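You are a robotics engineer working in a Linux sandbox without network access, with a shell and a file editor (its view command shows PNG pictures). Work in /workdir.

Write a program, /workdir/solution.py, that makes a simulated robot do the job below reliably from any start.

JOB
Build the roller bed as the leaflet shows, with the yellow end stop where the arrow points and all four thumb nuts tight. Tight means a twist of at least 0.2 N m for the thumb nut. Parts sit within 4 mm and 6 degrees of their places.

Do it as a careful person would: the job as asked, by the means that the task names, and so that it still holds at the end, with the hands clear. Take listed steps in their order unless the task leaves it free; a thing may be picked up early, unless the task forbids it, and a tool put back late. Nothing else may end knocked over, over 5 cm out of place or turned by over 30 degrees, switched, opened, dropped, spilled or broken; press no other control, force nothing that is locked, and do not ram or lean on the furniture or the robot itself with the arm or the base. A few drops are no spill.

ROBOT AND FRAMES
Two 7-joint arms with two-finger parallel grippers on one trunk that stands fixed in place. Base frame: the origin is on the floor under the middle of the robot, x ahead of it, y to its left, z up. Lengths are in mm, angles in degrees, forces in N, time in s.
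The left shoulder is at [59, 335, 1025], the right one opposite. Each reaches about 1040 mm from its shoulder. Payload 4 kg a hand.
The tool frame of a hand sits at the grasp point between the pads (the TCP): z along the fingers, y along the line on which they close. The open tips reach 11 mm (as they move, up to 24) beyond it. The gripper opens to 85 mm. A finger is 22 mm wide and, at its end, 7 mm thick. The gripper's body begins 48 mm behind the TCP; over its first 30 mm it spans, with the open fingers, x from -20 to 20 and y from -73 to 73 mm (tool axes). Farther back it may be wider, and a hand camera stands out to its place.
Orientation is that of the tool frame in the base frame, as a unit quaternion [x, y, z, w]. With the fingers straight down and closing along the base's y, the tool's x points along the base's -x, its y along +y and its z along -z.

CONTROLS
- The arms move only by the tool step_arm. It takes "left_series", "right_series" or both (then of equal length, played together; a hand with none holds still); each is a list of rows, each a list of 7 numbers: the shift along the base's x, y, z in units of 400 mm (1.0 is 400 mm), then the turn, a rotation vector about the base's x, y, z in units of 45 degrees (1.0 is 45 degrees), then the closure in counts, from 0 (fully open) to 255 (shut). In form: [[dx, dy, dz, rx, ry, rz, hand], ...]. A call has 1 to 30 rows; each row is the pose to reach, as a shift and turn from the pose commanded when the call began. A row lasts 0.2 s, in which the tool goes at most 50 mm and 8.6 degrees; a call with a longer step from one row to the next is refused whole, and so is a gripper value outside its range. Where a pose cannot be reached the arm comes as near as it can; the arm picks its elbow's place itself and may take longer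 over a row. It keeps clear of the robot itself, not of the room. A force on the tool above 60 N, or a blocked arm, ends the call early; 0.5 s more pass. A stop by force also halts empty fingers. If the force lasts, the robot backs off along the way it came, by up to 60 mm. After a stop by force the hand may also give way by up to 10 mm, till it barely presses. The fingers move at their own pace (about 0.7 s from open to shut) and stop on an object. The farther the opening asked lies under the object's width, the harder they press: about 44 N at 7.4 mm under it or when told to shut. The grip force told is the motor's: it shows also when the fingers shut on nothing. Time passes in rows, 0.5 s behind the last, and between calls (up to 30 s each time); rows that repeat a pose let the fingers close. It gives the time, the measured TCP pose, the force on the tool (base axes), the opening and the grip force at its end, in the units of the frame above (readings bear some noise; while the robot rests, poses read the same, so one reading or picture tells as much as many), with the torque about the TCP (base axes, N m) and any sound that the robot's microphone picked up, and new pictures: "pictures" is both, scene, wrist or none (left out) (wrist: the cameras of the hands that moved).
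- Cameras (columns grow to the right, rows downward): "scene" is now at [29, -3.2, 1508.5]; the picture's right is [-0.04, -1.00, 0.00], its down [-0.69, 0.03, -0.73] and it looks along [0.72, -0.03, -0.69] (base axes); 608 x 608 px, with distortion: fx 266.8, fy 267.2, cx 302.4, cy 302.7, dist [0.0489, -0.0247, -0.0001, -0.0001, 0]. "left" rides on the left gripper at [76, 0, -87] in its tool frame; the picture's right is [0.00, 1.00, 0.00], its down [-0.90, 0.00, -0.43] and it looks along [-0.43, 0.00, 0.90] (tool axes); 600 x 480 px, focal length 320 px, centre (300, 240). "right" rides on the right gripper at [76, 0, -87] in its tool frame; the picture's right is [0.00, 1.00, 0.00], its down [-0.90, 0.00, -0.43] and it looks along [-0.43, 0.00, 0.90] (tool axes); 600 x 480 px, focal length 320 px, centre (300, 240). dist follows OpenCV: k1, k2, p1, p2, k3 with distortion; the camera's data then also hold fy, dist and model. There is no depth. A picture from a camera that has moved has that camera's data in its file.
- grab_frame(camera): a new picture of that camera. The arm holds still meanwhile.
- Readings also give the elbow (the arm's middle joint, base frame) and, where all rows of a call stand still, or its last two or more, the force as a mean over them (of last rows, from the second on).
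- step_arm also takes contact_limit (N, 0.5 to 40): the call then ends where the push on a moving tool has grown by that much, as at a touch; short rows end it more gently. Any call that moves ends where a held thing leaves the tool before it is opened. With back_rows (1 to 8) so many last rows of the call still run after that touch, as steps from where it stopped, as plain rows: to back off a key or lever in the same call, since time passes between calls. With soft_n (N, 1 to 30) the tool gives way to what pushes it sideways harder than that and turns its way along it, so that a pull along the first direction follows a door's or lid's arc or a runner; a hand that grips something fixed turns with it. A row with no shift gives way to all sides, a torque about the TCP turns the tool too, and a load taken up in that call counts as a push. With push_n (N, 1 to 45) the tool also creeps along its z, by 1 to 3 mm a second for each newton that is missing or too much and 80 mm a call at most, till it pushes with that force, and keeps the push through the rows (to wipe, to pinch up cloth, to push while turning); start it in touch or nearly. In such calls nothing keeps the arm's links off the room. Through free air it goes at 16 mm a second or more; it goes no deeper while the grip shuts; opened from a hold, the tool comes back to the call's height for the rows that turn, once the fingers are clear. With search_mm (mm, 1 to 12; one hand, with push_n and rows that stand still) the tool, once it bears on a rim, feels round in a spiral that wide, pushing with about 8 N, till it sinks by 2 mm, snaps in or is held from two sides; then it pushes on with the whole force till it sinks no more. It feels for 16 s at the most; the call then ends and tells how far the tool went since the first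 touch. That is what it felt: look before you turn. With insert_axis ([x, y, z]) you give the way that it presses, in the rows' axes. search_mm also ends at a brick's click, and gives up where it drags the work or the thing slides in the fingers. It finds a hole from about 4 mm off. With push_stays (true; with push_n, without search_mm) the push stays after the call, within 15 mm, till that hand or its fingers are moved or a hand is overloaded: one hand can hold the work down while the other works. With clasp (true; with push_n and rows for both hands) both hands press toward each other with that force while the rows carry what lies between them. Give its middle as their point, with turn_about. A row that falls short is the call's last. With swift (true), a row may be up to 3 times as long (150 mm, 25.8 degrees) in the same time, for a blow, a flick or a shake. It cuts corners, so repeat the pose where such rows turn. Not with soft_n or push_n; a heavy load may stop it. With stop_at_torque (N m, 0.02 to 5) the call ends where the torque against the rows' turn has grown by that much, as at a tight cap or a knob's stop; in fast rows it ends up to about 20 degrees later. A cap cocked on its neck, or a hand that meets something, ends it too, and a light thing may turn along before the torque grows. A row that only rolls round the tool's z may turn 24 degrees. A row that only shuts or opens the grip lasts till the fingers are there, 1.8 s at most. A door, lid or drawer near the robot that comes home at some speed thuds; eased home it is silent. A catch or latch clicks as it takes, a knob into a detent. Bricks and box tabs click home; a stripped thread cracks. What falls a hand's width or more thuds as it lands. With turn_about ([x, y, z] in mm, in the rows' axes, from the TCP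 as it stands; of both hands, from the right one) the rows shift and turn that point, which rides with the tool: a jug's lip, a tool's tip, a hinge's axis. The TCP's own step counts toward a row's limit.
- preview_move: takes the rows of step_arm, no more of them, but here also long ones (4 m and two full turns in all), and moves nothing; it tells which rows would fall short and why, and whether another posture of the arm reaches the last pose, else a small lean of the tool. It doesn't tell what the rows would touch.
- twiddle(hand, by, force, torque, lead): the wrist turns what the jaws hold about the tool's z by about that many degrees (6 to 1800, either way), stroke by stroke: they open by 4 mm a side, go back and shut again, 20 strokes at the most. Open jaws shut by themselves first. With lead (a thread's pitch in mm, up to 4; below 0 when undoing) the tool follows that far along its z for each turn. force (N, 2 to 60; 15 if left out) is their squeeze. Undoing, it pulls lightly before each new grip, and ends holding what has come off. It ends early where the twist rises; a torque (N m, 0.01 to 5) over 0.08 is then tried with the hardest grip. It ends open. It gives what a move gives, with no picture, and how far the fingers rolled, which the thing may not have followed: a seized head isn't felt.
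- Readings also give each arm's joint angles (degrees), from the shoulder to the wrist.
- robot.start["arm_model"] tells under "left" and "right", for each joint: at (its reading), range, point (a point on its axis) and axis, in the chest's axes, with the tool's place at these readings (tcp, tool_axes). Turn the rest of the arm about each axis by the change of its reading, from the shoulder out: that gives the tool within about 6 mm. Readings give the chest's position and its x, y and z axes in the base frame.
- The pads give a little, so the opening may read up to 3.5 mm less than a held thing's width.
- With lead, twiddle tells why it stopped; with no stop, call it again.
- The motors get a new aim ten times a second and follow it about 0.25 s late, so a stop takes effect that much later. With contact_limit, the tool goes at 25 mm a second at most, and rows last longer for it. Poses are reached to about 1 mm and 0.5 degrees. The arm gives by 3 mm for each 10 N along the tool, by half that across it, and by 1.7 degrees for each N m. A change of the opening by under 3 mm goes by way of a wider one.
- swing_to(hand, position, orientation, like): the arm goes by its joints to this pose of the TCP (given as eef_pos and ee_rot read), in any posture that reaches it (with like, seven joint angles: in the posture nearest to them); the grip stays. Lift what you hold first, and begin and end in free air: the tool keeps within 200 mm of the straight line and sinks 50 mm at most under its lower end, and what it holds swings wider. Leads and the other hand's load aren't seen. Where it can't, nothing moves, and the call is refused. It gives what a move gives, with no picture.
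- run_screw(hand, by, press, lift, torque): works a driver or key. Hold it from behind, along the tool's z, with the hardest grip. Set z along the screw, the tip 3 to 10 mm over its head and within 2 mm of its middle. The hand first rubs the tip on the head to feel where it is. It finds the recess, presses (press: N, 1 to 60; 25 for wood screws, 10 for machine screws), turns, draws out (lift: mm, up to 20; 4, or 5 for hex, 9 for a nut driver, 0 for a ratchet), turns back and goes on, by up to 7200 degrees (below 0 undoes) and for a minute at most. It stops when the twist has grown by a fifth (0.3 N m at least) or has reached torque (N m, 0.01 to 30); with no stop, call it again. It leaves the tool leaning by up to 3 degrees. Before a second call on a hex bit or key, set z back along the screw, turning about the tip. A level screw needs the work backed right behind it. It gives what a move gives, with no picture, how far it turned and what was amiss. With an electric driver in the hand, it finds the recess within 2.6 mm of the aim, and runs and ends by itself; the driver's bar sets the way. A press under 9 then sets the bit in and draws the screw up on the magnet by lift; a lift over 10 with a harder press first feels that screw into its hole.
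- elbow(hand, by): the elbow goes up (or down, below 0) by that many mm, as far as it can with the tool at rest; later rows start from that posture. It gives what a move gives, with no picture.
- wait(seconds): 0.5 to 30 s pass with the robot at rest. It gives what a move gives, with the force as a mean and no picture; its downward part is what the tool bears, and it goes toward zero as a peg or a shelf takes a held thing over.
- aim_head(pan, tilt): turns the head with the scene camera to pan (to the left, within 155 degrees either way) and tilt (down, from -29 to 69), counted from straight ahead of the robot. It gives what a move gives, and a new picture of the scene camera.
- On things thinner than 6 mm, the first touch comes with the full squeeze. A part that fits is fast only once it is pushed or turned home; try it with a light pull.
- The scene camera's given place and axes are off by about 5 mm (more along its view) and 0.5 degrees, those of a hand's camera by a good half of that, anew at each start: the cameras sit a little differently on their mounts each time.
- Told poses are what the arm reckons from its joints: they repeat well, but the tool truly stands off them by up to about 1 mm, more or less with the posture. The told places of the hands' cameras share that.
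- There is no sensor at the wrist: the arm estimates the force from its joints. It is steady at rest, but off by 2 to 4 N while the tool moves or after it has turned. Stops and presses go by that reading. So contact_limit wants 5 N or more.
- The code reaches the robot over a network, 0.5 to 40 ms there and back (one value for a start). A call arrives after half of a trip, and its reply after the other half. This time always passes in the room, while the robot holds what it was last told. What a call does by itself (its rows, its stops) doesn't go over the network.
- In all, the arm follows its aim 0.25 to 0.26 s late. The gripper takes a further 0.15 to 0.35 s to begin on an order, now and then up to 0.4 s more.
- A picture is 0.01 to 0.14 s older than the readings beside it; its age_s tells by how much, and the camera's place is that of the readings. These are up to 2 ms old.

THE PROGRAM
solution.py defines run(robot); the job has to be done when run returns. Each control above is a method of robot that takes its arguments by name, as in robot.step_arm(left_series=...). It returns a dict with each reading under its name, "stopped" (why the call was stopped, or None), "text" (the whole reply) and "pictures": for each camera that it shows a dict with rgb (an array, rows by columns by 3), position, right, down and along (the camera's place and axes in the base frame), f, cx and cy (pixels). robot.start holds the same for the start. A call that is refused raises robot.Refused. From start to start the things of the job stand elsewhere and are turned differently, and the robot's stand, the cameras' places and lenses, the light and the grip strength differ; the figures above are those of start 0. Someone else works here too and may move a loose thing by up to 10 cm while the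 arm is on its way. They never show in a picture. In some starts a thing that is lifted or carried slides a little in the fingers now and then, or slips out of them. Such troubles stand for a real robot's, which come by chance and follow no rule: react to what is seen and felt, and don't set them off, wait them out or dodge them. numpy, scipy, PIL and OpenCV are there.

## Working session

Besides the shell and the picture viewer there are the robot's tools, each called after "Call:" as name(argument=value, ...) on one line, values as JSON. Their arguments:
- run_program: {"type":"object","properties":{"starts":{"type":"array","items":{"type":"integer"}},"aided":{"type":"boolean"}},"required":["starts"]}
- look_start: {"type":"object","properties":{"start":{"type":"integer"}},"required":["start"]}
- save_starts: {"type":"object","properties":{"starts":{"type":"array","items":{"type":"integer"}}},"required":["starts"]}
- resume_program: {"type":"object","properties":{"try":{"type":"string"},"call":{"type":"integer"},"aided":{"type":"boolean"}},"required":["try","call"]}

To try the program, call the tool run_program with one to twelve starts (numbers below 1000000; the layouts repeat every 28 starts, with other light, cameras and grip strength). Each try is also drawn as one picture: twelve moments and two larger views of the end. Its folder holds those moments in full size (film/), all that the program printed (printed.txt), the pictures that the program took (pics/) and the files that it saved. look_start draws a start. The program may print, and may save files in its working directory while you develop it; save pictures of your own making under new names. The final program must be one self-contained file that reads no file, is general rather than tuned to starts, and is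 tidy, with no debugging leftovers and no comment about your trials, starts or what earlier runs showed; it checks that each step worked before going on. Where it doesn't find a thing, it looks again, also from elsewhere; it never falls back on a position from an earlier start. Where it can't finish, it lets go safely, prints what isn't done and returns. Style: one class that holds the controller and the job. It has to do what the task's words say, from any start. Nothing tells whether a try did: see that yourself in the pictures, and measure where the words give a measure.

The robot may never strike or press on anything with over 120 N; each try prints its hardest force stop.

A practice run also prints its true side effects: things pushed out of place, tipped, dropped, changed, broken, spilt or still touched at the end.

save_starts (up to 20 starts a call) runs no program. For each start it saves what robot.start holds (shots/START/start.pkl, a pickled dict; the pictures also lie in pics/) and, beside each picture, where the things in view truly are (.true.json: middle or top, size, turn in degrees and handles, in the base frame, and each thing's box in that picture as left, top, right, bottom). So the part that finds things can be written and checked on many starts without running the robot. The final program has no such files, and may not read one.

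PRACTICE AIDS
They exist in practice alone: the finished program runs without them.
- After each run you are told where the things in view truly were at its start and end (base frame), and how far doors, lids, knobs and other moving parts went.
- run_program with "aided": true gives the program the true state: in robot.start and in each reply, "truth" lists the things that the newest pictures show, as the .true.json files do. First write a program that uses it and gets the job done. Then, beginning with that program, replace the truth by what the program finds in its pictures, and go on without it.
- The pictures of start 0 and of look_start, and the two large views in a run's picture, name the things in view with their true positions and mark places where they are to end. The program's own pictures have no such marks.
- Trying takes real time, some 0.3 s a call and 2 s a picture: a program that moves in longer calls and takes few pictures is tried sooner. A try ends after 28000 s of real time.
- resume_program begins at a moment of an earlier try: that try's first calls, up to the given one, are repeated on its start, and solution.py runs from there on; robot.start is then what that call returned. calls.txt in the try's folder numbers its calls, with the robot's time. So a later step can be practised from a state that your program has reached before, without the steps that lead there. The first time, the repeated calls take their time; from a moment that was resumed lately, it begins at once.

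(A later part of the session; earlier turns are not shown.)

```bash
cd /workdir && ls && wc -l src/*.py && cat src/a_models.py
```

```text
dv.py
final.py
lay.py
lg
lib0.py
meas.py
mk.sh
mont.py
pics
runs
shots
show.py
solution.py
src
src_v1
src_v2
src_v3
src_v4
src_v5
src_v6
start0
t1.py
t10.py
t11.py
t12.py
t13.py
t14.py
t15.py
t16.py
t17.py
t18.py
t19.py
t2.py
t20.py
t21.py
t22.py
t23.py
t24.py
t25.py
t26.py
t26lib.py
t27.py
t28.py
t29.py
t3.py
t4.py
t5.py
t6.py
t7.py
t8.py
t9.py
tw.py
vis.py
  337 src/a_models.py
  329 src/b_vision.py
  774 src/c_job.py
   56 src/dev.py
    2 src/script.py
   31 src/script_drop.py
   31 src/script_job.py
    2 src/script_main.py
 1562 total
"""Builds the roller bed: rails, rollers, keeper strips, end stop and thumb nuts, in the leaflet's order.

Parts are found and measured by fitting their edges to the pictures of the hand cameras.
Poses are 4 x 4 matrices, lengths in mm, angles in degrees. A part's frame lies in the middle
of its underside (a roller's on its axis), with x along its length and z up.
"""
from contextlib import suppress
from itertools import product
from types import SimpleNamespace

import cv2
import numpy as np
from numpy.linalg import inv, norm
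from scipy.linalg import block_diag
from scipy.spatial.transform import Rotation

HANDS = {"left": 1, "right": -1}
SIGNS = (1, -1)
TABLE = 740.0                         # height of the work table
PLATE, RAIL, STRIP = 12.0, 28.0, 4.0  # heights of the base plate, a rail, and the strip of a keeper or stop
STUD_X, STUD_Y = 145.0, 75.0
STUDS = np.array([(x, s * STUD_Y, top) for x, top in ((STUD_X, 57), (-STUD_X, 53)) for s in SIGNS])  # their tips
PITCH = 1.0                           # of the thread, which reaches from a stud's tip down to the rail's top
NUT_RUN = 6.0                         # how far a nut runs down from where it rests on the stud's tip
NOTCHES = (np.arange(6) - 2.5) * 48.0
ROLLER_RADIUS = 14.0
NUT = 26.0                            # across its knob
AXLE_HEIGHT = 34.0                    # of a roller that lies in its notches


# ---------------------------------------------------------------- poses

def pose(x=0.0, y=0.0, z=0.0, yaw=0.0, pitch=0.0, roll=0.0):
    matrix = np.eye(4)
    matrix[:3, :3] = Rotation.from_euler("ZYX", [yaw, pitch, roll], degrees=True).as_matrix()
    matrix[:3, 3] = x, y, z
    return matrix


def tool_pose(x, y, z, yaw=0.0, lean=0.0):
    """Fingers down, the camera on the side that yaw points to, the fingers leaning toward that side."""
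    return pose(x, y, z, yaw, -lean, 180)


def figures(tool):
    """The arguments of pose() for a tool that points downward."""
    yaw, pitch, roll = Rotation.from_matrix(tool[:3, :3]).as_euler("ZYX", degrees=True)
    return np.array([*tool[:3, 3], yaw, pitch, roll % 360])


def raised(matrix, height):
    return pose(z=height) @ matrix


def nudge(step):
    """The pose of a shift and a rotation vector."""
    matrix = pose(*step[:3])
    matrix[:3, :3] = Rotation.from_rotvec(step[3:], degrees=True).as_matrix()
    return matrix


def offset(start, end):
    """Shift and rotation vector from one pose to another, in the axes of the first."""
    change = inv(start) @ end
    return np.r_[change[:3, 3], Rotation.from_matrix(change[:3, :3]).as_rotvec(degrees=True)]


def carry(matrix, points):
    return points @ matrix[:3, :3].T + matrix[:3, 3]


def heading(matrix):
    return np.degrees(np.arctan2(matrix[1, 0], matrix[0, 0]))


def level(matrix):
    """The pose that lies flat on the table under this one."""
    return pose(*matrix[:2, 3], TABLE, heading(matrix))


def cheapest(options, surcharge=lambda option: 0):
    """Of pairs of cost and option, the cheapest once its surcharge is added; the option is None if all are hopeless."""
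    best = HOPELESS, None
    for cost, option in sorted(options, key=lambda pair: pair[0]):
        if cost < best[0]:
            best = min(best, (cost + surcharge(option), option), key=lambda pair: pair[0])
    return best


# ---------------------------------------------------------------- shapes
# An edge sample is a row of point, direction and radius. With a radius it stands for the
# outline of a cylinder round that point. A solid is convex, given as 14 bounding planes.

def line(start, end, count, radius=0.0):
    start, along = np.array(start, float), np.subtract(end, start)
    share = 0.05 + 0.9 * (np.arange(count) + 0.5) / count
    return np.c_[start + share[:, None] * along, np.tile([*along / norm(along), radius], (count, 1))]


def path(corners, z, spacing):
    return np.vstack([line([*a, z], [*b, z], max(2, round(norm(np.subtract(b, a)) / spacing)))
                      for a, b in zip(corners, corners[1:])])


def rectangle(half_x, half_y, z, long_count, short_count, x=0.0):
    return np.vstack([side for s in SIGNS for side in (
        line([x - half_x, s * half_y, z], [x + half_x, s * half_y, z], long_count),
        line([x + s * half_x, -half_y, z], [x + s * half_x, half_y, z], short_count))])


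def ring(centre, radius, count, axis=2):
    turn = np.arange(count) * 2 * np.pi / count
    u, v = np.delete(np.eye(3), axis, 0)
    cos, sin = np.cos(turn)[:, None], np.sin(turn)[:, None]
    return np.c_[centre + radius * (cos * u + sin * v), cos * v - sin * u, np.zeros(count)]


def rod(start, end, radius, count):
    return np.vstack([line(start, end, count, s * radius) for s in SIGNS])


def block(corner, opposite):
    low, high = np.minimum(corner, opposite), np.maximum(corner, opposite)
    return np.resize(np.r_[np.c_[np.eye(3), -high], np.c_[-np.eye(3), low]], (14, 4))


def drum(start, end, radius):
    along = np.subtract(end, start) / norm(np.subtract(end, start))
    sides = ring(np.zeros(3), 1.0, 12, np.argmax(abs(along)))[:, :3]
    return np.r_[np.c_[sides, -sides @ start - 0.96 * radius], [[*along, -along @ end], [*-along, along @ start]]]


def shape(edges, solids, colour=None, paint=()):
    """A part's model; skin is points on its surface, and at the paint points it shows the colour."""
    edges = np.vstack(edges)
    eyes = 1e5 * np.array([[1, 1, 0], [1, -1, 0], [1, 1, 1], [1, 1, -1], [0, 0.01, 1]])
    skin = np.unique(np.vstack([outline(edges, eye) for eye in eyes]).round(1), axis=0)
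    return SimpleNamespace(edges=edges, solids=np.array(solids), skin=skin, half_length=edges[:, 0].max(), colour=colour,
                           paint=np.reshape(paint, (-1, 3)).astype(float))


def base_shape():
    arrow = [(-20, -6), (40, -6), (40, -18), (75, 0), (40, 18), (40, 6), (-20, 6), (-20, -6)]
    print_height = PLATE + 0.65
    edges = [rectangle(164.8, 89.7, PLATE - 0.15, 40, 24), path(arrow, print_height, 5),
             rectangle(10, 30, print_height, 4, 10, x=135)]
    edges += [rod([x, y, PLATE], [x, y, top - 1], 3, 7) for x, y, top in STUDS]
    studs = [drum([x, y, PLATE], [x, y, top - 1], 3) for x, y, top in STUDS]
    return shape(edges, [block([-164.8, -89.7, 0], [164.8, 89.7, PLATE - 0.15])] + studs)


def rail_shape():
    """The notches are open toward +y."""
    edges = [rectangle(157, 10, 0, 24, 4), line([-157, -10, RAIL], [157, -10, RAIL], 36)]
    solids = [block([-157, -10, 0], [157, 10, RAIL - 9]), block([-157, -10, 0], [157, -4, RAIL])]
    for start, end in zip([-164, *NOTCHES], [*NOTCHES, 164]):
        edges += [line([start + 7, 10, RAIL], [end - 7, 10, RAIL], 5)]
        solids += [block([start + 7, -4, 0], [end - 7, 10, RAIL])]
    for s in SIGNS:
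        edges += [ring([s * STUD_X, 0, RAIL], 3.5, 10), line([s * 157, -10, RAIL], [s * 157, 10, RAIL], 6)]
        edges += [line([x + s * half, -4, z], [x + s * half, 8, z], 2)
                  for x in NOTCHES for half, z in ((7, RAIL), (4.5, RAIL - 2.5))]
        edges += [line([x + s * 4.5, 10, RAIL - 9], [x + s * 4.5, 10, RAIL - 2.5], 2) for x in NOTCHES]
        edges += [ring([s * STUD_X, 0, 0], 3.5, 10)] + [line([s * 157, y, 0], [s * 157, y, RAIL], 4) for y in (-10, 10)]
    edges += [line([x - 4.5, y, z], [x + 4.5, y, z], count) for x in NOTCHES for y, z, count in ((-4, RAIL, 5), (10, RAIL - 9, 2))]
    return shape(edges, solids)


def strip_shape(length, width, hole, fin, height, colour=None):
    """A flat strip with a hole at each end and a fin along its middle; sizes are from the middle."""
    edges = [rectangle(length, width, STRIP, round(length / 4), 6), rectangle(length, width, 0, round(length / 8), 3),
             rectangle(fin, 2, height, round(fin / 5), 2)]
    edges += [ring([s * hole, 0, z], 3.5, 12) for s in SIGNS for z in (0, STRIP)]
    edges += [line([s * fin, y, STRIP], [s * fin, y, height], 4) for s in SIGNS for y in (-2, 2)]
    solids = [block([-length, -width, 0], [length, width, STRIP]), block([-fin, -2, STRIP], [fin, 2, height])]
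    return shape(edges, solids, colour, [(x, s * 6, STRIP) for x in np.linspace(-hole, hole, 7) for s in SIGNS])


def roller_shape():
    edges = [rod([-58, 0, 0], [58, 0, 0], ROLLER_RADIUS, 14)]
    for s in SIGNS:
        edges += [ring([s * 59.9, 0, 0], 12.85, 20, 0), ring([s * 63.8, 0, 0], 12.4, 20, 0),
                  ring([s * 77, 0, 0], 2.85, 6, 0), rod([s * 66, 0, 0], [s * 77, 0, 0], 2.85, 4)]
    solids = [drum([-x, 0, 0], [x, 0, 0], radius) for x, radius in ((59, ROLLER_RADIUS), (63.8, 12.4), (77, 2.85))]
    return shape(edges, solids, "blue", [(s * 62, y, np.sqrt(156 - y * y)) for s in SIGNS for y in (-8, 0, 8)])


def nut_shape():
    edges = [ring([0, 0, 18], 13.2, 24), ring([0, 0, 7], 13.2, 24), ring([0, 0, 18], 3.1, 10),
             rod([0, 0, 8], [0, 0, 17], 13.2, 3), ring([0, 0, 0], 7, 16), ring([0, 0, 0], 3.1, 10),
             rod([0, 0, 0], [0, 0, 6], 7, 2)]
    solids = [drum([0, 0, 7], [0, 0, 18], 13.2), drum([0, 0, 0], [0, 0, 7], 7)]
    return shape(edges, solids, "red", ring([0, 0, 18], 9, 8)[:, :3])


def fingertip(opening):
    """How far the fingers reach beyond the TCP."""
    return 24.2 - 13.0 * ((opening - 8.0) / 77.0) ** 2


def gripper_solids(opening):
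    gap, tip = opening / 2, fingertip(opening)
    solids = [block([-13, -45, -80], [13, 45, -48]), block([-38, -45, -160], [38, 45, -72])]
    for s in SIGNS:
        solids += [block([-11, s * gap, tip - 20], [11, s * (gap + 7.5), tip]),
                   block([-11, s * gap, tip - 40], [11, s * (gap + 14), tip - 18]),
                   block([-20, s * min(gap, 22), -60], [20, s * (gap + 30), tip - 38]),
                   block([-20, s * 20, -110], [20, s * (55 + gap / 2.3), -40])]
    return np.array(solids)


def outline(edges, eye):
    """The points of edge samples, those of cylinders as the eye sees them."""
    points, along, radius = edges[:, :3], edges[:, 3:6], edges[:, 6:]
    toward = np.cross(along, np.cross(eye - points, along))
    distance = norm(toward, axis=1, keepdims=True) + 1e-6
    sine = np.minimum(abs(radius) / distance, 1)
    return points + (abs(radius) * sine * toward + radius * np.sqrt(1 - sine ** 2) * np.cross(along, toward)) / distance


def hidden(points, eye, solids):
    """Which points a solid hides from the eye."""
    depth = solids[..., :3] @ points.T + solids[..., 3:] + 0.2
    change = solids[..., :3] @ (eye - points).T + 1e-9
    crossing = -depth / change
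    enter = np.where(change < 0, crossing, 0).max(1)
    leave = np.where(change > 0, crossing, 1).min(1)
    return (np.maximum(enter, 0) < np.minimum(leave, 1)).any(0)


def distances(points, solids):
    """About how far each point lies outside the nearest solid."""
    return (solids[..., :3] @ points.T + solids[..., 3:]).max(1).min(0)


# ---------------------------------------------------------------- the kit

def grasps_on(width, floors, shifts=(0,), leans=(0, 10, 20, 30), sways=(0, 3, -3, 6, -6), frame=pose()):
    """Grasps from above on a part that lies with the z of this frame upward, the best first.

    floors: how low the fingertips go; shifts: where along the part; leans: of the fingers;
    sways: how far off centre they may come down in a tight spot."""
    bite, grasps = 8.0, []
    for yaw, (i, shift), (j, lean), (k, floor) in product((0, 180), *map(enumerate, (shifts, leans, floors))):
        height = floor + bite * np.cos(np.radians(lean)) + 11 * abs(np.sin(np.radians(lean)))
        tool = frame @ pose(yaw=yaw) @ tool_pose(shift, 0, height, lean=lean) @ pose(z=bite - fingertip(width))
        grasps.append(SimpleNamespace(pose=tool, width=width, sways=sways, dislike=8 * i + 3 * j + 8 * k))
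    return grasps


def posture(grasps, turns=(0,), ground=pose(), frame=None):
    """A way for a part to lie. ground: the table's frame in the part's; turns: yaws that leave it lying
    the same; frame: the one whose z points to the hand that grasps it."""
    return SimpleNamespace(grasps=grasps, turns=[pose(yaw=yaw) for yaw in turns], resting=inv(ground),
                           frame=ground if frame is None else frame)


def rail_postures():
    sides = [(RAIL, pose(0, -s * 10, RAIL / 2, roll=-s * 90)) for s in SIGNS] + [(20, pose(z=RAIL, roll=180))]
    return [posture(grasps_on(20, (7, 15), (0, -48, 48), (15, 20, 25, 10, 5, 0, 30)))] + [
        posture(grasps_on(width, (4, 10), (-48, 0, 48), (10, 0, 20, 30, 40), frame=side), ground=side) for width, side in sides]


def strip_postures(grasps, width, height, shift):
    """A keeper or stop stands on its strip, or has fallen on its side and is pinched by the strip's upper edge."""
    roll, edge = -90 - np.degrees(np.arctan2(width - 2, height - STRIP)), pose(z=STRIP / 2, roll=-90)
    return [posture(grasps, (0, 180)), posture(grasps_on(STRIP, (3,), (-shift, shift), frame=edge),
                                               ground=pose(0, -width, STRIP, roll=roll), frame=edge)]


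def nut_postures():
    """A nut stands on its collar, leans, lies on its rim or is upside down; a fallen one is pinched from any side."""
    pinches = [SimpleNamespace(pose=pose(z=11, pitch=pitch) @ tool_pose(0, 0, fingertip(NUT) - 4.5, yaw), width=NUT,
                               sways=(0, 3, -3), dislike=0) for pitch in range(5, 360, 10) for yaw in (0, 180)]
    round_turns = range(0, 360, 30)
    return [posture(grasps_on(NUT, (8,), leans=(0, 10, 20, 25, 30, 35, 40)), round_turns),
            posture(pinches, ground=pose(10, 0, 3.4, pitch=-48)), posture(pinches, ground=pose(13, 0, 12.5, pitch=-90)),
            posture(pinches, round_turns, pose(z=18, pitch=180))]


def slopes(half_length):
    """What a fallen bar may lie on: one end on the table or the base plate, the other on something higher."""
    return [pose(z=low + rise, pitch=s * np.degrees(np.arcsin(rise / half_length)))
            for low, rise, s in product((0, PLATE), (12, 24, 36), SIGNS) if rise < half_length / 2]


def kind(model, slots, postures, rest=0.0, hover=0.0, proof=0.5):
    """slots: where such parts belong on the base; postures: upright first; rest: the height at which one is laid out;
    hover: how far over its slot it is lined up; proof: how well a picture must agree with its pose."""
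    return SimpleNamespace(**locals())


KINDS = {  # in the leaflet's order
    "base": kind(base_shape(), [pose()], [posture([])]),
    "rail": kind(rail_shape(), [pose(0, -STUD_Y, PLATE), pose(0, STUD_Y, PLATE, 180)], rail_postures(), hover=50, proof=0.6),
    "roller": kind(roller_shape(), [pose(x, 0, AXLE_HEIGHT, 90) for x in NOTCHES],
                   [posture(grasps_on(28, (-7, -4, -1.5), (0, 15, -15), sways=(0, 4, -4, 8, -8, 12, -12)), (0, 180),
                            pose(z=-ROLLER_RADIUS))], rest=4.8, hover=22, proof=0.35),
    "keeper": kind(strip_shape(157, 10, STUD_X, 118, 22), [pose(0, s * STUD_Y, PLATE + RAIL) for s in SIGNS],
                   strip_postures(grasps_on(4, (6,), (25, 40, 10, -20), (20, 25, 15, 30, 10, 0)), 10, 22, 35), hover=22),
    "stop": kind(strip_shape(85, 9, STUD_Y, 45, 32, "yellow"), [pose(STUD_X, 0, PLATE + RAIL + STRIP, 90)],
                 strip_postures(grasps_on(4, (12,), (0, 20, -20)), 9, 32, 45), hover=18),
    "nut": kind(nut_shape(), [pose(x, y, top - 3) for x, y, top in STUDS], nut_postures(), hover=9, proof=0.55),
}
LEVELS = [pose(z=height) for height in (0, 14, 30, 48)]         # on which a fallen part may lie flat
ROLLER_REST = np.array([block([-35, -35, -20], [35, 35, -5])])  # the piece of its rest under a roller that is laid out
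TABLE_EDGES = np.array([block([0, -999, 0], [490, 999, 999])] + [block([0, s * 585, 0], [999, s * 999, 999]) for s in SIGNS])
NOWHERE = np.array([block([0, 0, 0], [1, 1, 1])])
CAMERA_BODY = np.array([block([30, -25, -130], [100, 25, -70])])  # in the tool's frame
SHOULDER = np.array([60.0, 330.0, 1025.0])       # the left one
UPPER_ARM, FOREARM, WRIST = 420.8, 314.4, 309.5  # lengths; the last is from the wrist to the TCP
EASY_REACH, FULL_REACH = 695.0, 728.0            # from the shoulder to the wrist

LOOK = 130.0                                     # a part is looked at from so far over its grasp
LANE = 650.0                                     # parts are carried at least so far ahead, clear of the table's edge
MEETING = (680.0, 0.0, TABLE + 170)              # where one hand passes a bar to the other
LOOKOUTS = ((530, 270, 370), (680, 150, 290), (600, 420, 290))  # ahead, aside and over the table
WORKSPACE = (480, 960, 580)                      # lost parts are looked for from, up to so far ahead, and so far aside
HOPELESS = 1000.0                                # the cost of what is out of the question
PATIENCE = 6                                     # setbacks in a row before the job is given up
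STROKE = 270                                     # the turn that a nut gets with one grip, from between the fins
STROKE_RUN = STROKE / 360 * PITCH                # how far it runs down by that
TIGHT, FIRM = 0.2, 0.45                          # N m: the least twist of a nut, and the one aimed at
GIVE = 1.7                                       # degrees by which an arm yields to one N m

# How far each figure of a pose (shift, turn) may be off when it is fitted to a picture.
LYING = np.array([30, 30, 0.4, 0.05, 0.05, 15])
STEADY = np.array([1, 1, 0.4, 0.05, 0.05, 0.2])
FALLEN = np.array([30, 30, 20, 15, 15, 15])
SEATED = np.array([3, 3, 3, 0.3, 2, 1])
HELD = np.array([8, 1.5, 3, 0.3, 4, 1])
MOUNT = np.array([2.5, 2.5, 4, 0.4, 0.4, 0.4])
TOLD = np.array([0.4, 0.4, 0.4, 0.06, 0.06, 0.06])

# How a part may have slid between the pads (along them, toward the tips, and tilted), the least first.
SLIDES = [pose(x, 0, z + 14, pitch=tilt) @ pose(z=-14) for x, z, tilt in sorted(
    product((0, 6, -6, 14, -14), (0, 5, -4), (0, 3, -3, 8, -8, 15, -15)), key=norm)]
```

```bash
cd /workdir && cat src/c_job.py | sed -n 1,420p
```

```text
    # ------------------------------------------------------------ moving

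    def measured(self, hand):
        tool = pose(*self.reading[hand + "_eef_pos"])
        tool[:3, :3] = Rotation.from_quat(self.reading[hand + "_ee_rot"]).as_matrix()
        return tool

    def row(self, hand, goal):
        start = self.aim[hand]
        turn = Rotation.from_matrix(goal[:3, :3] @ start[:3, :3].T).as_rotvec(degrees=True)
        closure = np.clip(255 * (1 - self.opening[hand] / 85.3), 0, 255)
        return np.r_[(goal - start)[:3, 3] / 400, turn / 45, closure].tolist()

    def follow(self, tracks, **stops):
        """Takes hands through lists of poses. Tells whether nothing stopped them."""
        for first in range(0, max(map(len, tracks.values())), 30):
            stretch = {hand: track[first:first + 30] for hand, track in tracks.items()}
            series = {hand + "_series": [self.row(hand, step) for step in stretch[hand]] for hand in tracks}
            self.reading = self.robot.step_arm(**series, **stops)
            for hand in tracks:
                self.aim[hand] = stretch[hand][-1]
            self.note("move", hands=list(tracks))
            if self.reading["stopped"]:
                self.aim.update({hand: self.measured(hand) for hand in tracks})
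            self.check_hold()
            if self.reading["stopped"]:
                return False
        return True

    def check_hold(self):
        for hand, part in self.held.items():
            if part and self.reading[hand + "_width"] < 0.5 * part.width:
                self.held[hand], self.parts = None, self.others(part)
                raise RuntimeError(f"the {part.name} slipped out of the fingers")

    def move(self, goals, pace=45.0, **stops):
        """Takes hands straight to their goals, pace mm a row at most."""
        starts = {hand: figures(self.aim[hand]) for hand in goals}
        ways = {hand: figures(goals[hand]) - starts[hand] for hand in goals}
        count = int(max(max(norm(way[:3]) / pace, norm(way[3:]) / 7.5) for way in ways.values())) + 1
        shares = np.minimum(np.arange(1, count + 2) / count, 1)
        return self.follow({hand: [pose(*starts[hand] + share * ways[hand]) for share in shares] for hand in goals},
                           **stops)

    def wiggle(self, hand, place, height, size):
        """Lowers the held part to a height over a place, to and fro in all directions so that holes find their studs."""
        goal, shares = self.over(hand, place, height), np.arange(1, 29) / 28
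        drop = self.aim[hand][2, 3] - goal[2, 3]
        sways = [pose(z=drop * max(1 - share / 0.8, 0), yaw=360 * share)[:3] @ [size * np.sin(8 * np.pi * share), 0, 0, 1]
                 for share in shares]
        self.follow({hand: [pose(*sway) @ goal for sway in sways] + [goal] * 2})

    def glide(self, hand, goal):
        """A move through free air, where the arm should end as aimed."""
        for _ in range(2):
            if not self.move({hand: goal}, 35.0 if self.held[hand] else 45.0):
                raise RuntimeError(f"the {hand} hand was stopped: {self.reading['stopped']}")
            error = offset(goal, self.measured(hand))
            if norm(error[:3]) < 1.8 and norm(error[3:]) < 0.8:
                return
            self.aim[hand] = self.measured(hand)
            if norm(error[:3]) > 12:
                raise RuntimeError(f"the {hand} hand didn't get where it was sent")

    def obstacles(self, part):
        """Points on everything but this part."""
        return np.vstack([carry(other.pose, other.model.skin) for other in self.others(part)] + [[0, 0, TABLE]])

    def safe_height(self, hand):
        """The lowest TCP height at which the hand and what it holds pass over everything."""
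        part = self.held[hand]
        top = self.obstacles(part)[:, 2].max()
        if not part:
            return top + 50
        return top + 18 + self.aim[hand][2, 3] - carry(self.aim[hand] @ part.grip, part.model.skin)[:, 2].min()

    def travel(self, hand, goal):
        """Up, across and down; a held part is turned first and then carried along the middle of the table."""
        height, start = self.safe_height(hand), self.aim[hand]
        across = raised(goal, max(height - goal[2, 3], 0))
        route = [raised(start, max(height - start[2, 3], 0))]
        if self.held[hand] and abs(start[1, 3] - goal[1, 3]) > 60:
            lane = pose(LANE - goal[0, 3]) @ across
            route += [self.within_reach(hand, step) for step in (pose(y=start[1, 3] - goal[1, 3]) @ lane, lane)]
        for step in route + [across, goal]:
            if norm(offset(self.aim[hand], step)) > 0.5:
                self.glide(hand, step)

    def set_opening(self, hand, opening):
        self.opening[hand] = opening
        self.reading = self.robot.step_arm(**{hand + "_series": [self.row(hand, self.aim[hand])]})
        self.note("grip", hands=[hand])

    def close_on(self, hand, name, width):
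        self.set_opening(hand, 0.0)
        if not -3.5 < self.reading[hand + "_width"] - width < 2:
            raise RuntimeError(f"the fingers didn't close on the {name}")

    @staticmethod
    def lookout(hand, place=LOOKOUTS[0]):
        """From here a hand's camera looks down on its half of the table."""
        return tool_pose(place[0], place[1] * HANDS[hand] - 20, TABLE + place[2], lean=27)

    def unfold(self):
        """Swings the arms to their lookouts, with the elbows up and the wrists mid-range; one may have to wait for the other."""
        for hand in [*HANDS] * 2:
            goal = self.lookout(hand)
            if norm(offset(goal, self.measured(hand))) > 5:
                with suppress(self.robot.Refused):
                    self.reading = self.robot.swing_to(
                        hand=hand, position=goal[:3, 3].tolist(), like=[5, 10, 0, 90, 0, 55, 0],
                        orientation=Rotation.from_matrix(goal[:3, :3]).as_quat().tolist())
                    self.aim[hand] = self.measured(hand) if self.reading["stopped"] else goal

    def overview(self, place):
        """Pictures of the table from both hands."""
        self.opening = dict.fromkeys(HANDS, 85.0)
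        self.move({hand: self.lookout(hand, place) for hand in HANDS})
        return [self.look(hand) for hand in HANDS]

    def make_way(self, hand):
        """Parks the other arm to the side."""
        other, = HANDS.keys() - {hand}
        parked = tool_pose(520, 430 * HANDS[other], TABLE + 260, lean=10)
        if norm(offset(self.aim[other], parked)) > 10:
            self.travel(other, parked)

    # ------------------------------------------------------------ choosing hand and grasp

    @staticmethod
    def stretch(hand, tool):
        """From the shoulder to the wrist."""
        return tool[:3, 3] - WRIST * tool[:3, 2] - SHOULDER * [1, HANDS[hand], 1]

    def within_reach(self, hand, tool):
        """A pose drawn back toward the robot till the arm reaches it with ease."""
        while norm(self.stretch(hand, tool)) > EASY_REACH and tool[0, 3] > WORKSPACE[0]:
            tool = pose(-10) @ tool
        return tool

    def strain(self, hand, tool):
        """How awkward a pose is for an arm."""
        stretch, lean = self.stretch(hand, tool), np.degrees(np.arcsin(np.clip(tool[2, 0], -1, 1)))
        length, outward, across = norm(stretch), heading(tool) * HANDS[hand], -tool[1, 3] * HANDS[hand]
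        if not 300 < length < FULL_REACH or abs(outward) > 140 or across > 260 or lean < -28 or tool[2, 2] > -0.38:
            return HOPELESS
        slope = np.arcsin(stretch[2] / length) - np.arccos((length ** 2 + FOREARM ** 2 - UPPER_ARM ** 2) / (2 * length * FOREARM))
        forearm = np.r_[np.cos(slope) * stretch[:2] / norm(stretch[:2]), np.sin(slope)]
        wrist_bend = np.degrees(np.arccos(forearm @ tool[:3, 2]))
        excesses = length - EASY_REACH, 2 * (25 - wrist_bend), wrist_bend - 100, outward - 45, across - 150, abs(lean - 18) - 22
        return sum(max(excess, 0) for excess in excesses) + 0.01 * length + 0.05 * abs(outward)

    def ways(self, parts, grasps, goals, hands=HANDS, room=lambda tool, width: 0):
        """For each hand, grasp and part, the easiest of the goals to bring it to; room rates the fingers' room there."""
        for hand, grasp in product(hands, grasps):
            starts = [(self.strain(hand, raised(part.pose @ turn @ grasp.pose, 0.7 * LOOK)), part, turn)
                      for part in parts for turn in part.posture.turns
                      if (part.pose @ turn @ grasp.pose)[2, 0] < 0.72]  # leaning further, the fingers hide the part
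            if any(start[0] < HOPELESS for start in starts):
                cost, goal = cheapest([(self.strain(hand, raised(goal @ grasp.pose, 50)), goal) for goal in goals],
                                      lambda goal: room(goal @ grasp.pose, grasp.width))
                cost += grasp.dislike + 12 * self.setbacks * np.random.random()  # after a setback, try it differently
                for strain, part, turn in starts:
                    yield cost + strain, SimpleNamespace(hand=hand, grasp=grasp, part=part, start=part.pose @ turn, goal=goal)

    def crowding(self, part, tool, width):
        """How much the open gripper lacks room among the things round a part."""
        points = carry(inv(tool), self.obstacles(part))
        points = points[norm(points, axis=1) < 200]
        return 25 * max(4 - distances(points, np.r_[gripper_solids(width + 16), CAMERA_BODY]).min(initial=4), 0)

    def easiest(self, ways):
        """The way with the least strain on the arm and the most room for the fingers, if there is one."""
        _, way = cheapest(
            [(cost + 2 * abs(sway), SimpleNamespace(**vars(way), sway=pose(y=sway)))
             for cost, way in ways if cost < HOPELESS for sway in way.grasp.sways],
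            lambda way: self.crowding(way.part, way.start @ way.grasp.pose @ way.sway, way.grasp.width))
        self.note("plan", *([way.part.name, way.hand, round(_), way.sway[1, 3], figures(way.start @ way.grasp.pose).round(), figures(way.goal @ way.grasp.pose).round()] if way else []))
        return way

    # ------------------------------------------------------------ taking and placing

    def sight(self, hand, part):
        """Makes sure by a close picture that a part lies where it is thought to."""
        view, expected = self.look(hand), part.pose
        if part is self.base:
            return self.track_base(view)
        if self.measure([view], part, LYING):
            self.mind_notches(view, part)
            if norm(offset(expected, part.pose)) < 25:
                return
        self.parts = self.others(part)
        raise RuntimeError(f"the {part.name} isn't where it was")

    def take_hold(self, way):
        """Looks at a part from above, and closes the fingers on it."""
        if not way:
            raise RuntimeError("a part is out of the hands' reach")
        hand, part, width, grasp = way.hand, way.part, way.grasp.width, way.grasp.pose @ way.sway
        part.pose = way.start
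        self.make_way(hand)
        self.opening[hand] = 60.0
        self.travel(hand, raised(part.pose @ grasp, LOOK))
        self.sight(hand, part)
        self.opening[hand] = width + 16.0
        self.glide(hand, pose(*35 * (part.pose @ part.posture.frame)[:3, 2]) @ part.pose @ grasp)
        self.sight(hand, part)
        self.move({hand: part.pose @ grasp}, 5.0, contact_limit=14)
        if norm(offset(part.pose @ grasp, self.aim[hand])[:3]) > 4:
            raise RuntimeError(f"the fingers met something on their way to the {part.name}")
        self.close_on(hand, part.name, width)

    def pick(self, way):
        self.take_hold(way)
        part = self.held[way.hand] = way.part
        part.grip, part.width = inv(way.grasp.pose), way.grasp.width
        if part.name != "roller":
            self.leave_edge(way.hand)

    def leave_edge(self, hand):
        """Takes a part that lies near the table's edge inward, low and as far as there is room, before it is lifted."""
        part, goal = self.held[hand], raised(self.aim[hand], 4)
        solids, points = np.r_[part.model.solids @ inv(part.grip), gripper_solids(part.width)], self.obstacles(part)
        while (goal @ part.grip)[0, 3] < LANE - 50 and distances(carry(inv(pose(5) @ goal), points), solids).min() > 7:
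            goal = pose(5) @ goal
        if goal[0, 3] > self.aim[hand][0, 3] + 10:
            self.move({hand: raised(self.aim[hand], 4)})
            self.move({hand: goal}, 20.0)

    def measure_held(self, view, hand):
        part = self.held[hand]
        if not self.measure([view], part, HELD, (12, 8, 5, 3, 2, 2), [view.tool @ slide @ part.grip for slide in SLIDES[1:]]):
            raise RuntimeError(f"the {part.name} isn't in the fingers as it was taken")
        part.grip = inv(view.tool) @ part.pose

    def misfit(self, part, slot):
        """How far the two ends of a part are from where a slot has them, in the slot's axes."""
        ends = np.outer(SIGNS, [part.model.half_length, 0, 0])
        return carry(inv(self.base.pose @ slot) @ part.pose, ends) - ends

    def inspect(self, hand, slot):
        """Measures the held part and the base in one picture, and gives the misfit."""
        view = self.look(hand)
        self.measure_held(view, hand)
        self.track_base(view)
        self.note("misfit", self.misfit(self.held[hand], slot).round(2).ravel(), self.reading[hand + "_contact_force"])
        return self.misfit(self.held[hand], slot)

    def over(self, hand, place, height):
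        """The tool pose that has the held part so high over a place."""
        return raised(place, height) @ inv(self.held[hand].grip)

    def line_up(self, hand, slot):
        """Brings the held part right over its slot."""
        hover = KINDS[self.held[hand].name].hover
        for _ in range(4):
            self.glide(hand, self.over(hand, self.base.pose @ slot, hover))
            if abs(self.inspect(hand, slot) - [0, 0, hover]).max() < 3:
                return
        raise RuntimeError(f"the {self.held[hand].name} doesn't keep still in the fingers")

    def pass_ledges(self, hand, slot, ledges, size):
        """Works the held part down past the heights at which its holes may catch. Tells whether it went."""
        self.move({hand: self.over(hand, self.base.pose @ slot, max(ledges) + 1)}, 3.0)
        self.wiggle(hand, self.base.pose @ slot, min(ledges) - 4.5, size)
        return self.inspect(hand, slot)[:, 2].max() < min(ledges) - 1.8

    def thread_on(self, hand, slot, size):
        """Lowers a rail, keeper or stop onto its two studs, and a rail on past the ends of their threads."""
        tips = [z for _, y, z in carry(inv(slot), STUDS) if abs(y) < 1]
        if not self.pass_ledges(hand, slot, tips, size):
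            return False
        if min(tips) > RAIL and not any(self.pass_ledges(hand, slot, [RAIL], size) for size in (3, 4, 2.5, 4.5)):
            return False
        self.move({hand: self.over(hand, level(self.held[hand].pose), slot[2, 3] + 0.3)}, 4.0, contact_limit=14)
        return self.inspect(hand, slot)[:, 2].max() < 7

    def lay_in(self, hand, slot):
        """Lowers a roller into its notches."""
        self.move({hand: self.over(hand, self.base.pose @ slot, 0.3)}, 4.0, contact_limit=14)
        return self.inspect(hand, slot)[:, 2].max() < 4.5

    def start_nut(self, hand, slot, size):
        """Sets a nut on its stud; if it stays on the tip, the hand feels round for the stud."""
        self.move({hand: self.over(hand, self.base.pose @ slot, 4)})
        self.wiggle(hand, self.base.pose @ slot, -0.5, size / 2)
        if self.inspect(hand, slot)[:, 2].mean() < 1.5:
            return True
        self.follow({hand: [self.aim[hand]] * 3}, push_n=10, search_mm=4, insert_axis=[0, 0, -1])
        self.aim[hand] = self.measured(hand)
        return self.inspect(hand, slot)[:, 2].mean() < 1.5

    def lower(self, hand, slot, size):
        """Lowers the held part into its slot. Tells whether it is ready to be let go."""
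        name = self.held[hand].name
        if name == "roller":
            return self.lay_in(hand, slot)
        return self.start_nut(hand, slot, size) if name == "nut" else self.thread_on(hand, slot, size)

    def release(self, hand):
        part, self.held[hand] = self.held[hand], None
        self.set_opening(hand, part.width + 8.0)
        self.glide(hand, raised(self.aim[hand], 40))

    def seat(self, hand, slot):
        part = self.held[hand]
        hover = KINDS[part.name].hover
        above = self.over(hand, self.base.pose @ slot, hover)
        self.travel(hand, raised(above, max(self.safe_height(hand) - above[2, 3], 0)))
        self.inspect(hand, slot)
        for size in (2, 3, 4, 2.5):
            self.line_up(hand, slot)
            if self.lower(hand, slot, size):
                return self.release(hand)
            self.move({hand: raised(self.aim[hand], hover - self.misfit(part, slot)[:, 2].min())}, 6.0)
        raise RuntimeError(f"the {part.name} doesn't go into its place")

    def check_seated(self, hand, part, slot):
        """Looks from above and from aside whether a part that has been let go sits in its slot."""
        self.opening[hand], part.pose = 60.0, self.base.pose @ slot
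        above, views = raised(self.aim[hand], 50), []
        for tool in (above, min((above @ pose(y=s * 70) for s in SIGNS), key=lambda tool: self.strain(hand, tool))):
            self.glide(hand, tool)
            views.append(self.look(hand))
        self.track_base(views[0])
        self.fit(views, [(self.base, STEADY), (views[1], 2 * TOLD)])
        part.pose, part.stray = self.base.pose @ slot, True
        if not self.measure(views, part, SEATED):
            self.parts = self.others(part)
            raise RuntimeError(f"the {part.name} isn't seen at its place")
        self.note("seated", self.misfit(part, slot).round(2).ravel())
        if self.slot_index(part) is None:
            raise RuntimeError(f"the {part.name} doesn't sit well in its place")

    def slot_index(self, part):
        """Which of the open slots a part sits in, if any; a nut may have run down its stud."""
        for index, slot in enumerate(self.open_slots.get(part.name, [])):
            for turn, run in product(KINDS[part.name].postures[0].turns, (0, 3, NUT_RUN) if part.name == "nut" else (0,)):
                upright = part.pose[2, 2] > 0.99 or part.name == "roller"
                if upright and abs(self.misfit(part, raised(slot @ turn, -run))).max() <= 3.5:
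                    return index
        return None

    def finish(self, part):
        """Takes a part that sits in an open slot as a piece of the base; a nut is tightened first."""
        index = self.slot_index(part)
        slot, edges = self.open_slots[part.name][index], part.model.edges
        if part.name == "nut":
            slot = raised(slot, -NUT_RUN)
            self.tighten(part, slot)
        edges = np.c_[carry(slot, edges[:, :3]), edges[:, 3:6] @ slot[:3, :3].T, edges[:, 6]]
        self.base.model = shape([self.base.model.edges, edges], [*self.base.model.solids, *part.model.solids @ inv(slot)])
        self.parts = self.others(part)
        self.seated.append((part.name, slot))
        del self.open_slots[part.name][index]
        self.setbacks = self.detours = 0

    # ------------------------------------------------------------ tightening

    @staticmethod
    def on_nut(nut, yaw, lift=0.0):
        return tool_pose(*nut.pose[:2, 3], nut.pose[2, 3] + 10 + fingertip(NUT) + lift, yaw)

    def stroke(self, hand, nut):
        """Runs a loose nut down by one stroke with a light grip; the open fingers go back above the fins.

        Tells whether all went smoothly."""
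        yaws = np.linspace(STROKE / 2, -STROKE / 2, 13)
        self.opening[hand] = NUT - 2.5
        if not self.follow({hand: [self.on_nut(nut, yaw, (yaw - yaws[0]) / 360 * PITCH) for yaw in yaws]}, stop_at_torque=0.7):
            self.move({hand: self.on_nut(nut, min(heading(self.aim[hand]) + 40, yaws[0]))})  # frees a finger caught on a fin
            return False
        if self.reading[hand + "_width"] < NUT - 2.4:
            return False
        nut.pose = raised(nut.pose, -STROKE_RUN)
        self.opening[hand] = NUT + 12.0
        back = [self.on_nut(nut, yaw, 22) for yaw in [*yaws[::-1], yaws[0]]]
        self.follow({hand: [self.aim[hand], *back, self.on_nut(nut, yaws[0], 8), self.on_nut(nut, yaws[0])]})
        return norm(offset(self.on_nut(nut, yaws[0]), self.measured(hand))[:3]) < 3.5

    def torque_at(self, hand, tool):
        """Turns the hand to a pose and gives the twist on it, by the arm's estimate and by how far the arm gives."""
        if not self.follow({hand: [tool] * 2}):
            raise RuntimeError(f"the {hand} hand was stopped on a nut: {self.reading['stopped']}")
        return (self.reading[hand + "_wrist_torque"][2] - offset(tool, self.measured(hand))[5] / GIVE) / 2

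    def twist(self, hand, nut):
        """Turns a nut on in small steps with the hardest grip, by a stroke at most. Gives its twist if it got tight.

        The readings are rough, so a twist short of firm counts only once the fingers have been forced over several
        of the knob's corners."""
        torques = [self.torque_at(hand, self.on_nut(nut, STROKE / 2 - back)) for back in (4, 0, 4, 0)]  # with open fingers
        self.set_opening(hand, 0.0)
        twist, narrowest, forced = 0.0, NUT + 2, 0
        for turn in range(6, STROKE + 1, 6):
            torques.append(self.torque_at(hand, self.on_nut(nut, STROKE / 2 - turn, -turn / 360 * PITCH)))
            zero, width = np.median(torques[:max(len(torques) - 7, 4)][-10:]), self.reading[hand + "_width"]
            if width < NUT - 3.5:
                raise RuntimeError("the fingers have lost a nut")
            twist, narrowest = max(twist, np.mean(torques[-2:]) - zero), min(narrowest, width)
            forced += width > narrowest + 0.8
            if twist >= FIRM or (twist >= TIGHT and forced > 12):
                self.note("twists", np.round(torques, 2), round(zero, 2), round(twist, 2), self.reading[hand + "_grasp_force"], "TIGHT")
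                return twist
        self.note("twists", np.round(torques, 2), round(zero, 2), round(twist, 2), self.reading[hand + "_grasp_force"], "LOOSE")
        return None

    def tighten(self, nut, seat):
        """Runs a nut that rests on its stud down by quick strokes, and turns the last bit slowly till it is tight.

        A quick stroke on a nut that has seated would shove the fingers against a fin."""
        hand = min(HANDS, key=lambda hand: norm(self.stretch(hand, self.on_nut(nut, 0))))
        self.make_way(hand)
        twist, to_go = None, NUT_RUN
        for _ in range(10):
            self.opening[hand] = NUT + 12.0
            self.travel(hand, raised(self.on_nut(nut, STROKE / 2), 35))
            view = self.look(hand)
            self.track_base(view)
```

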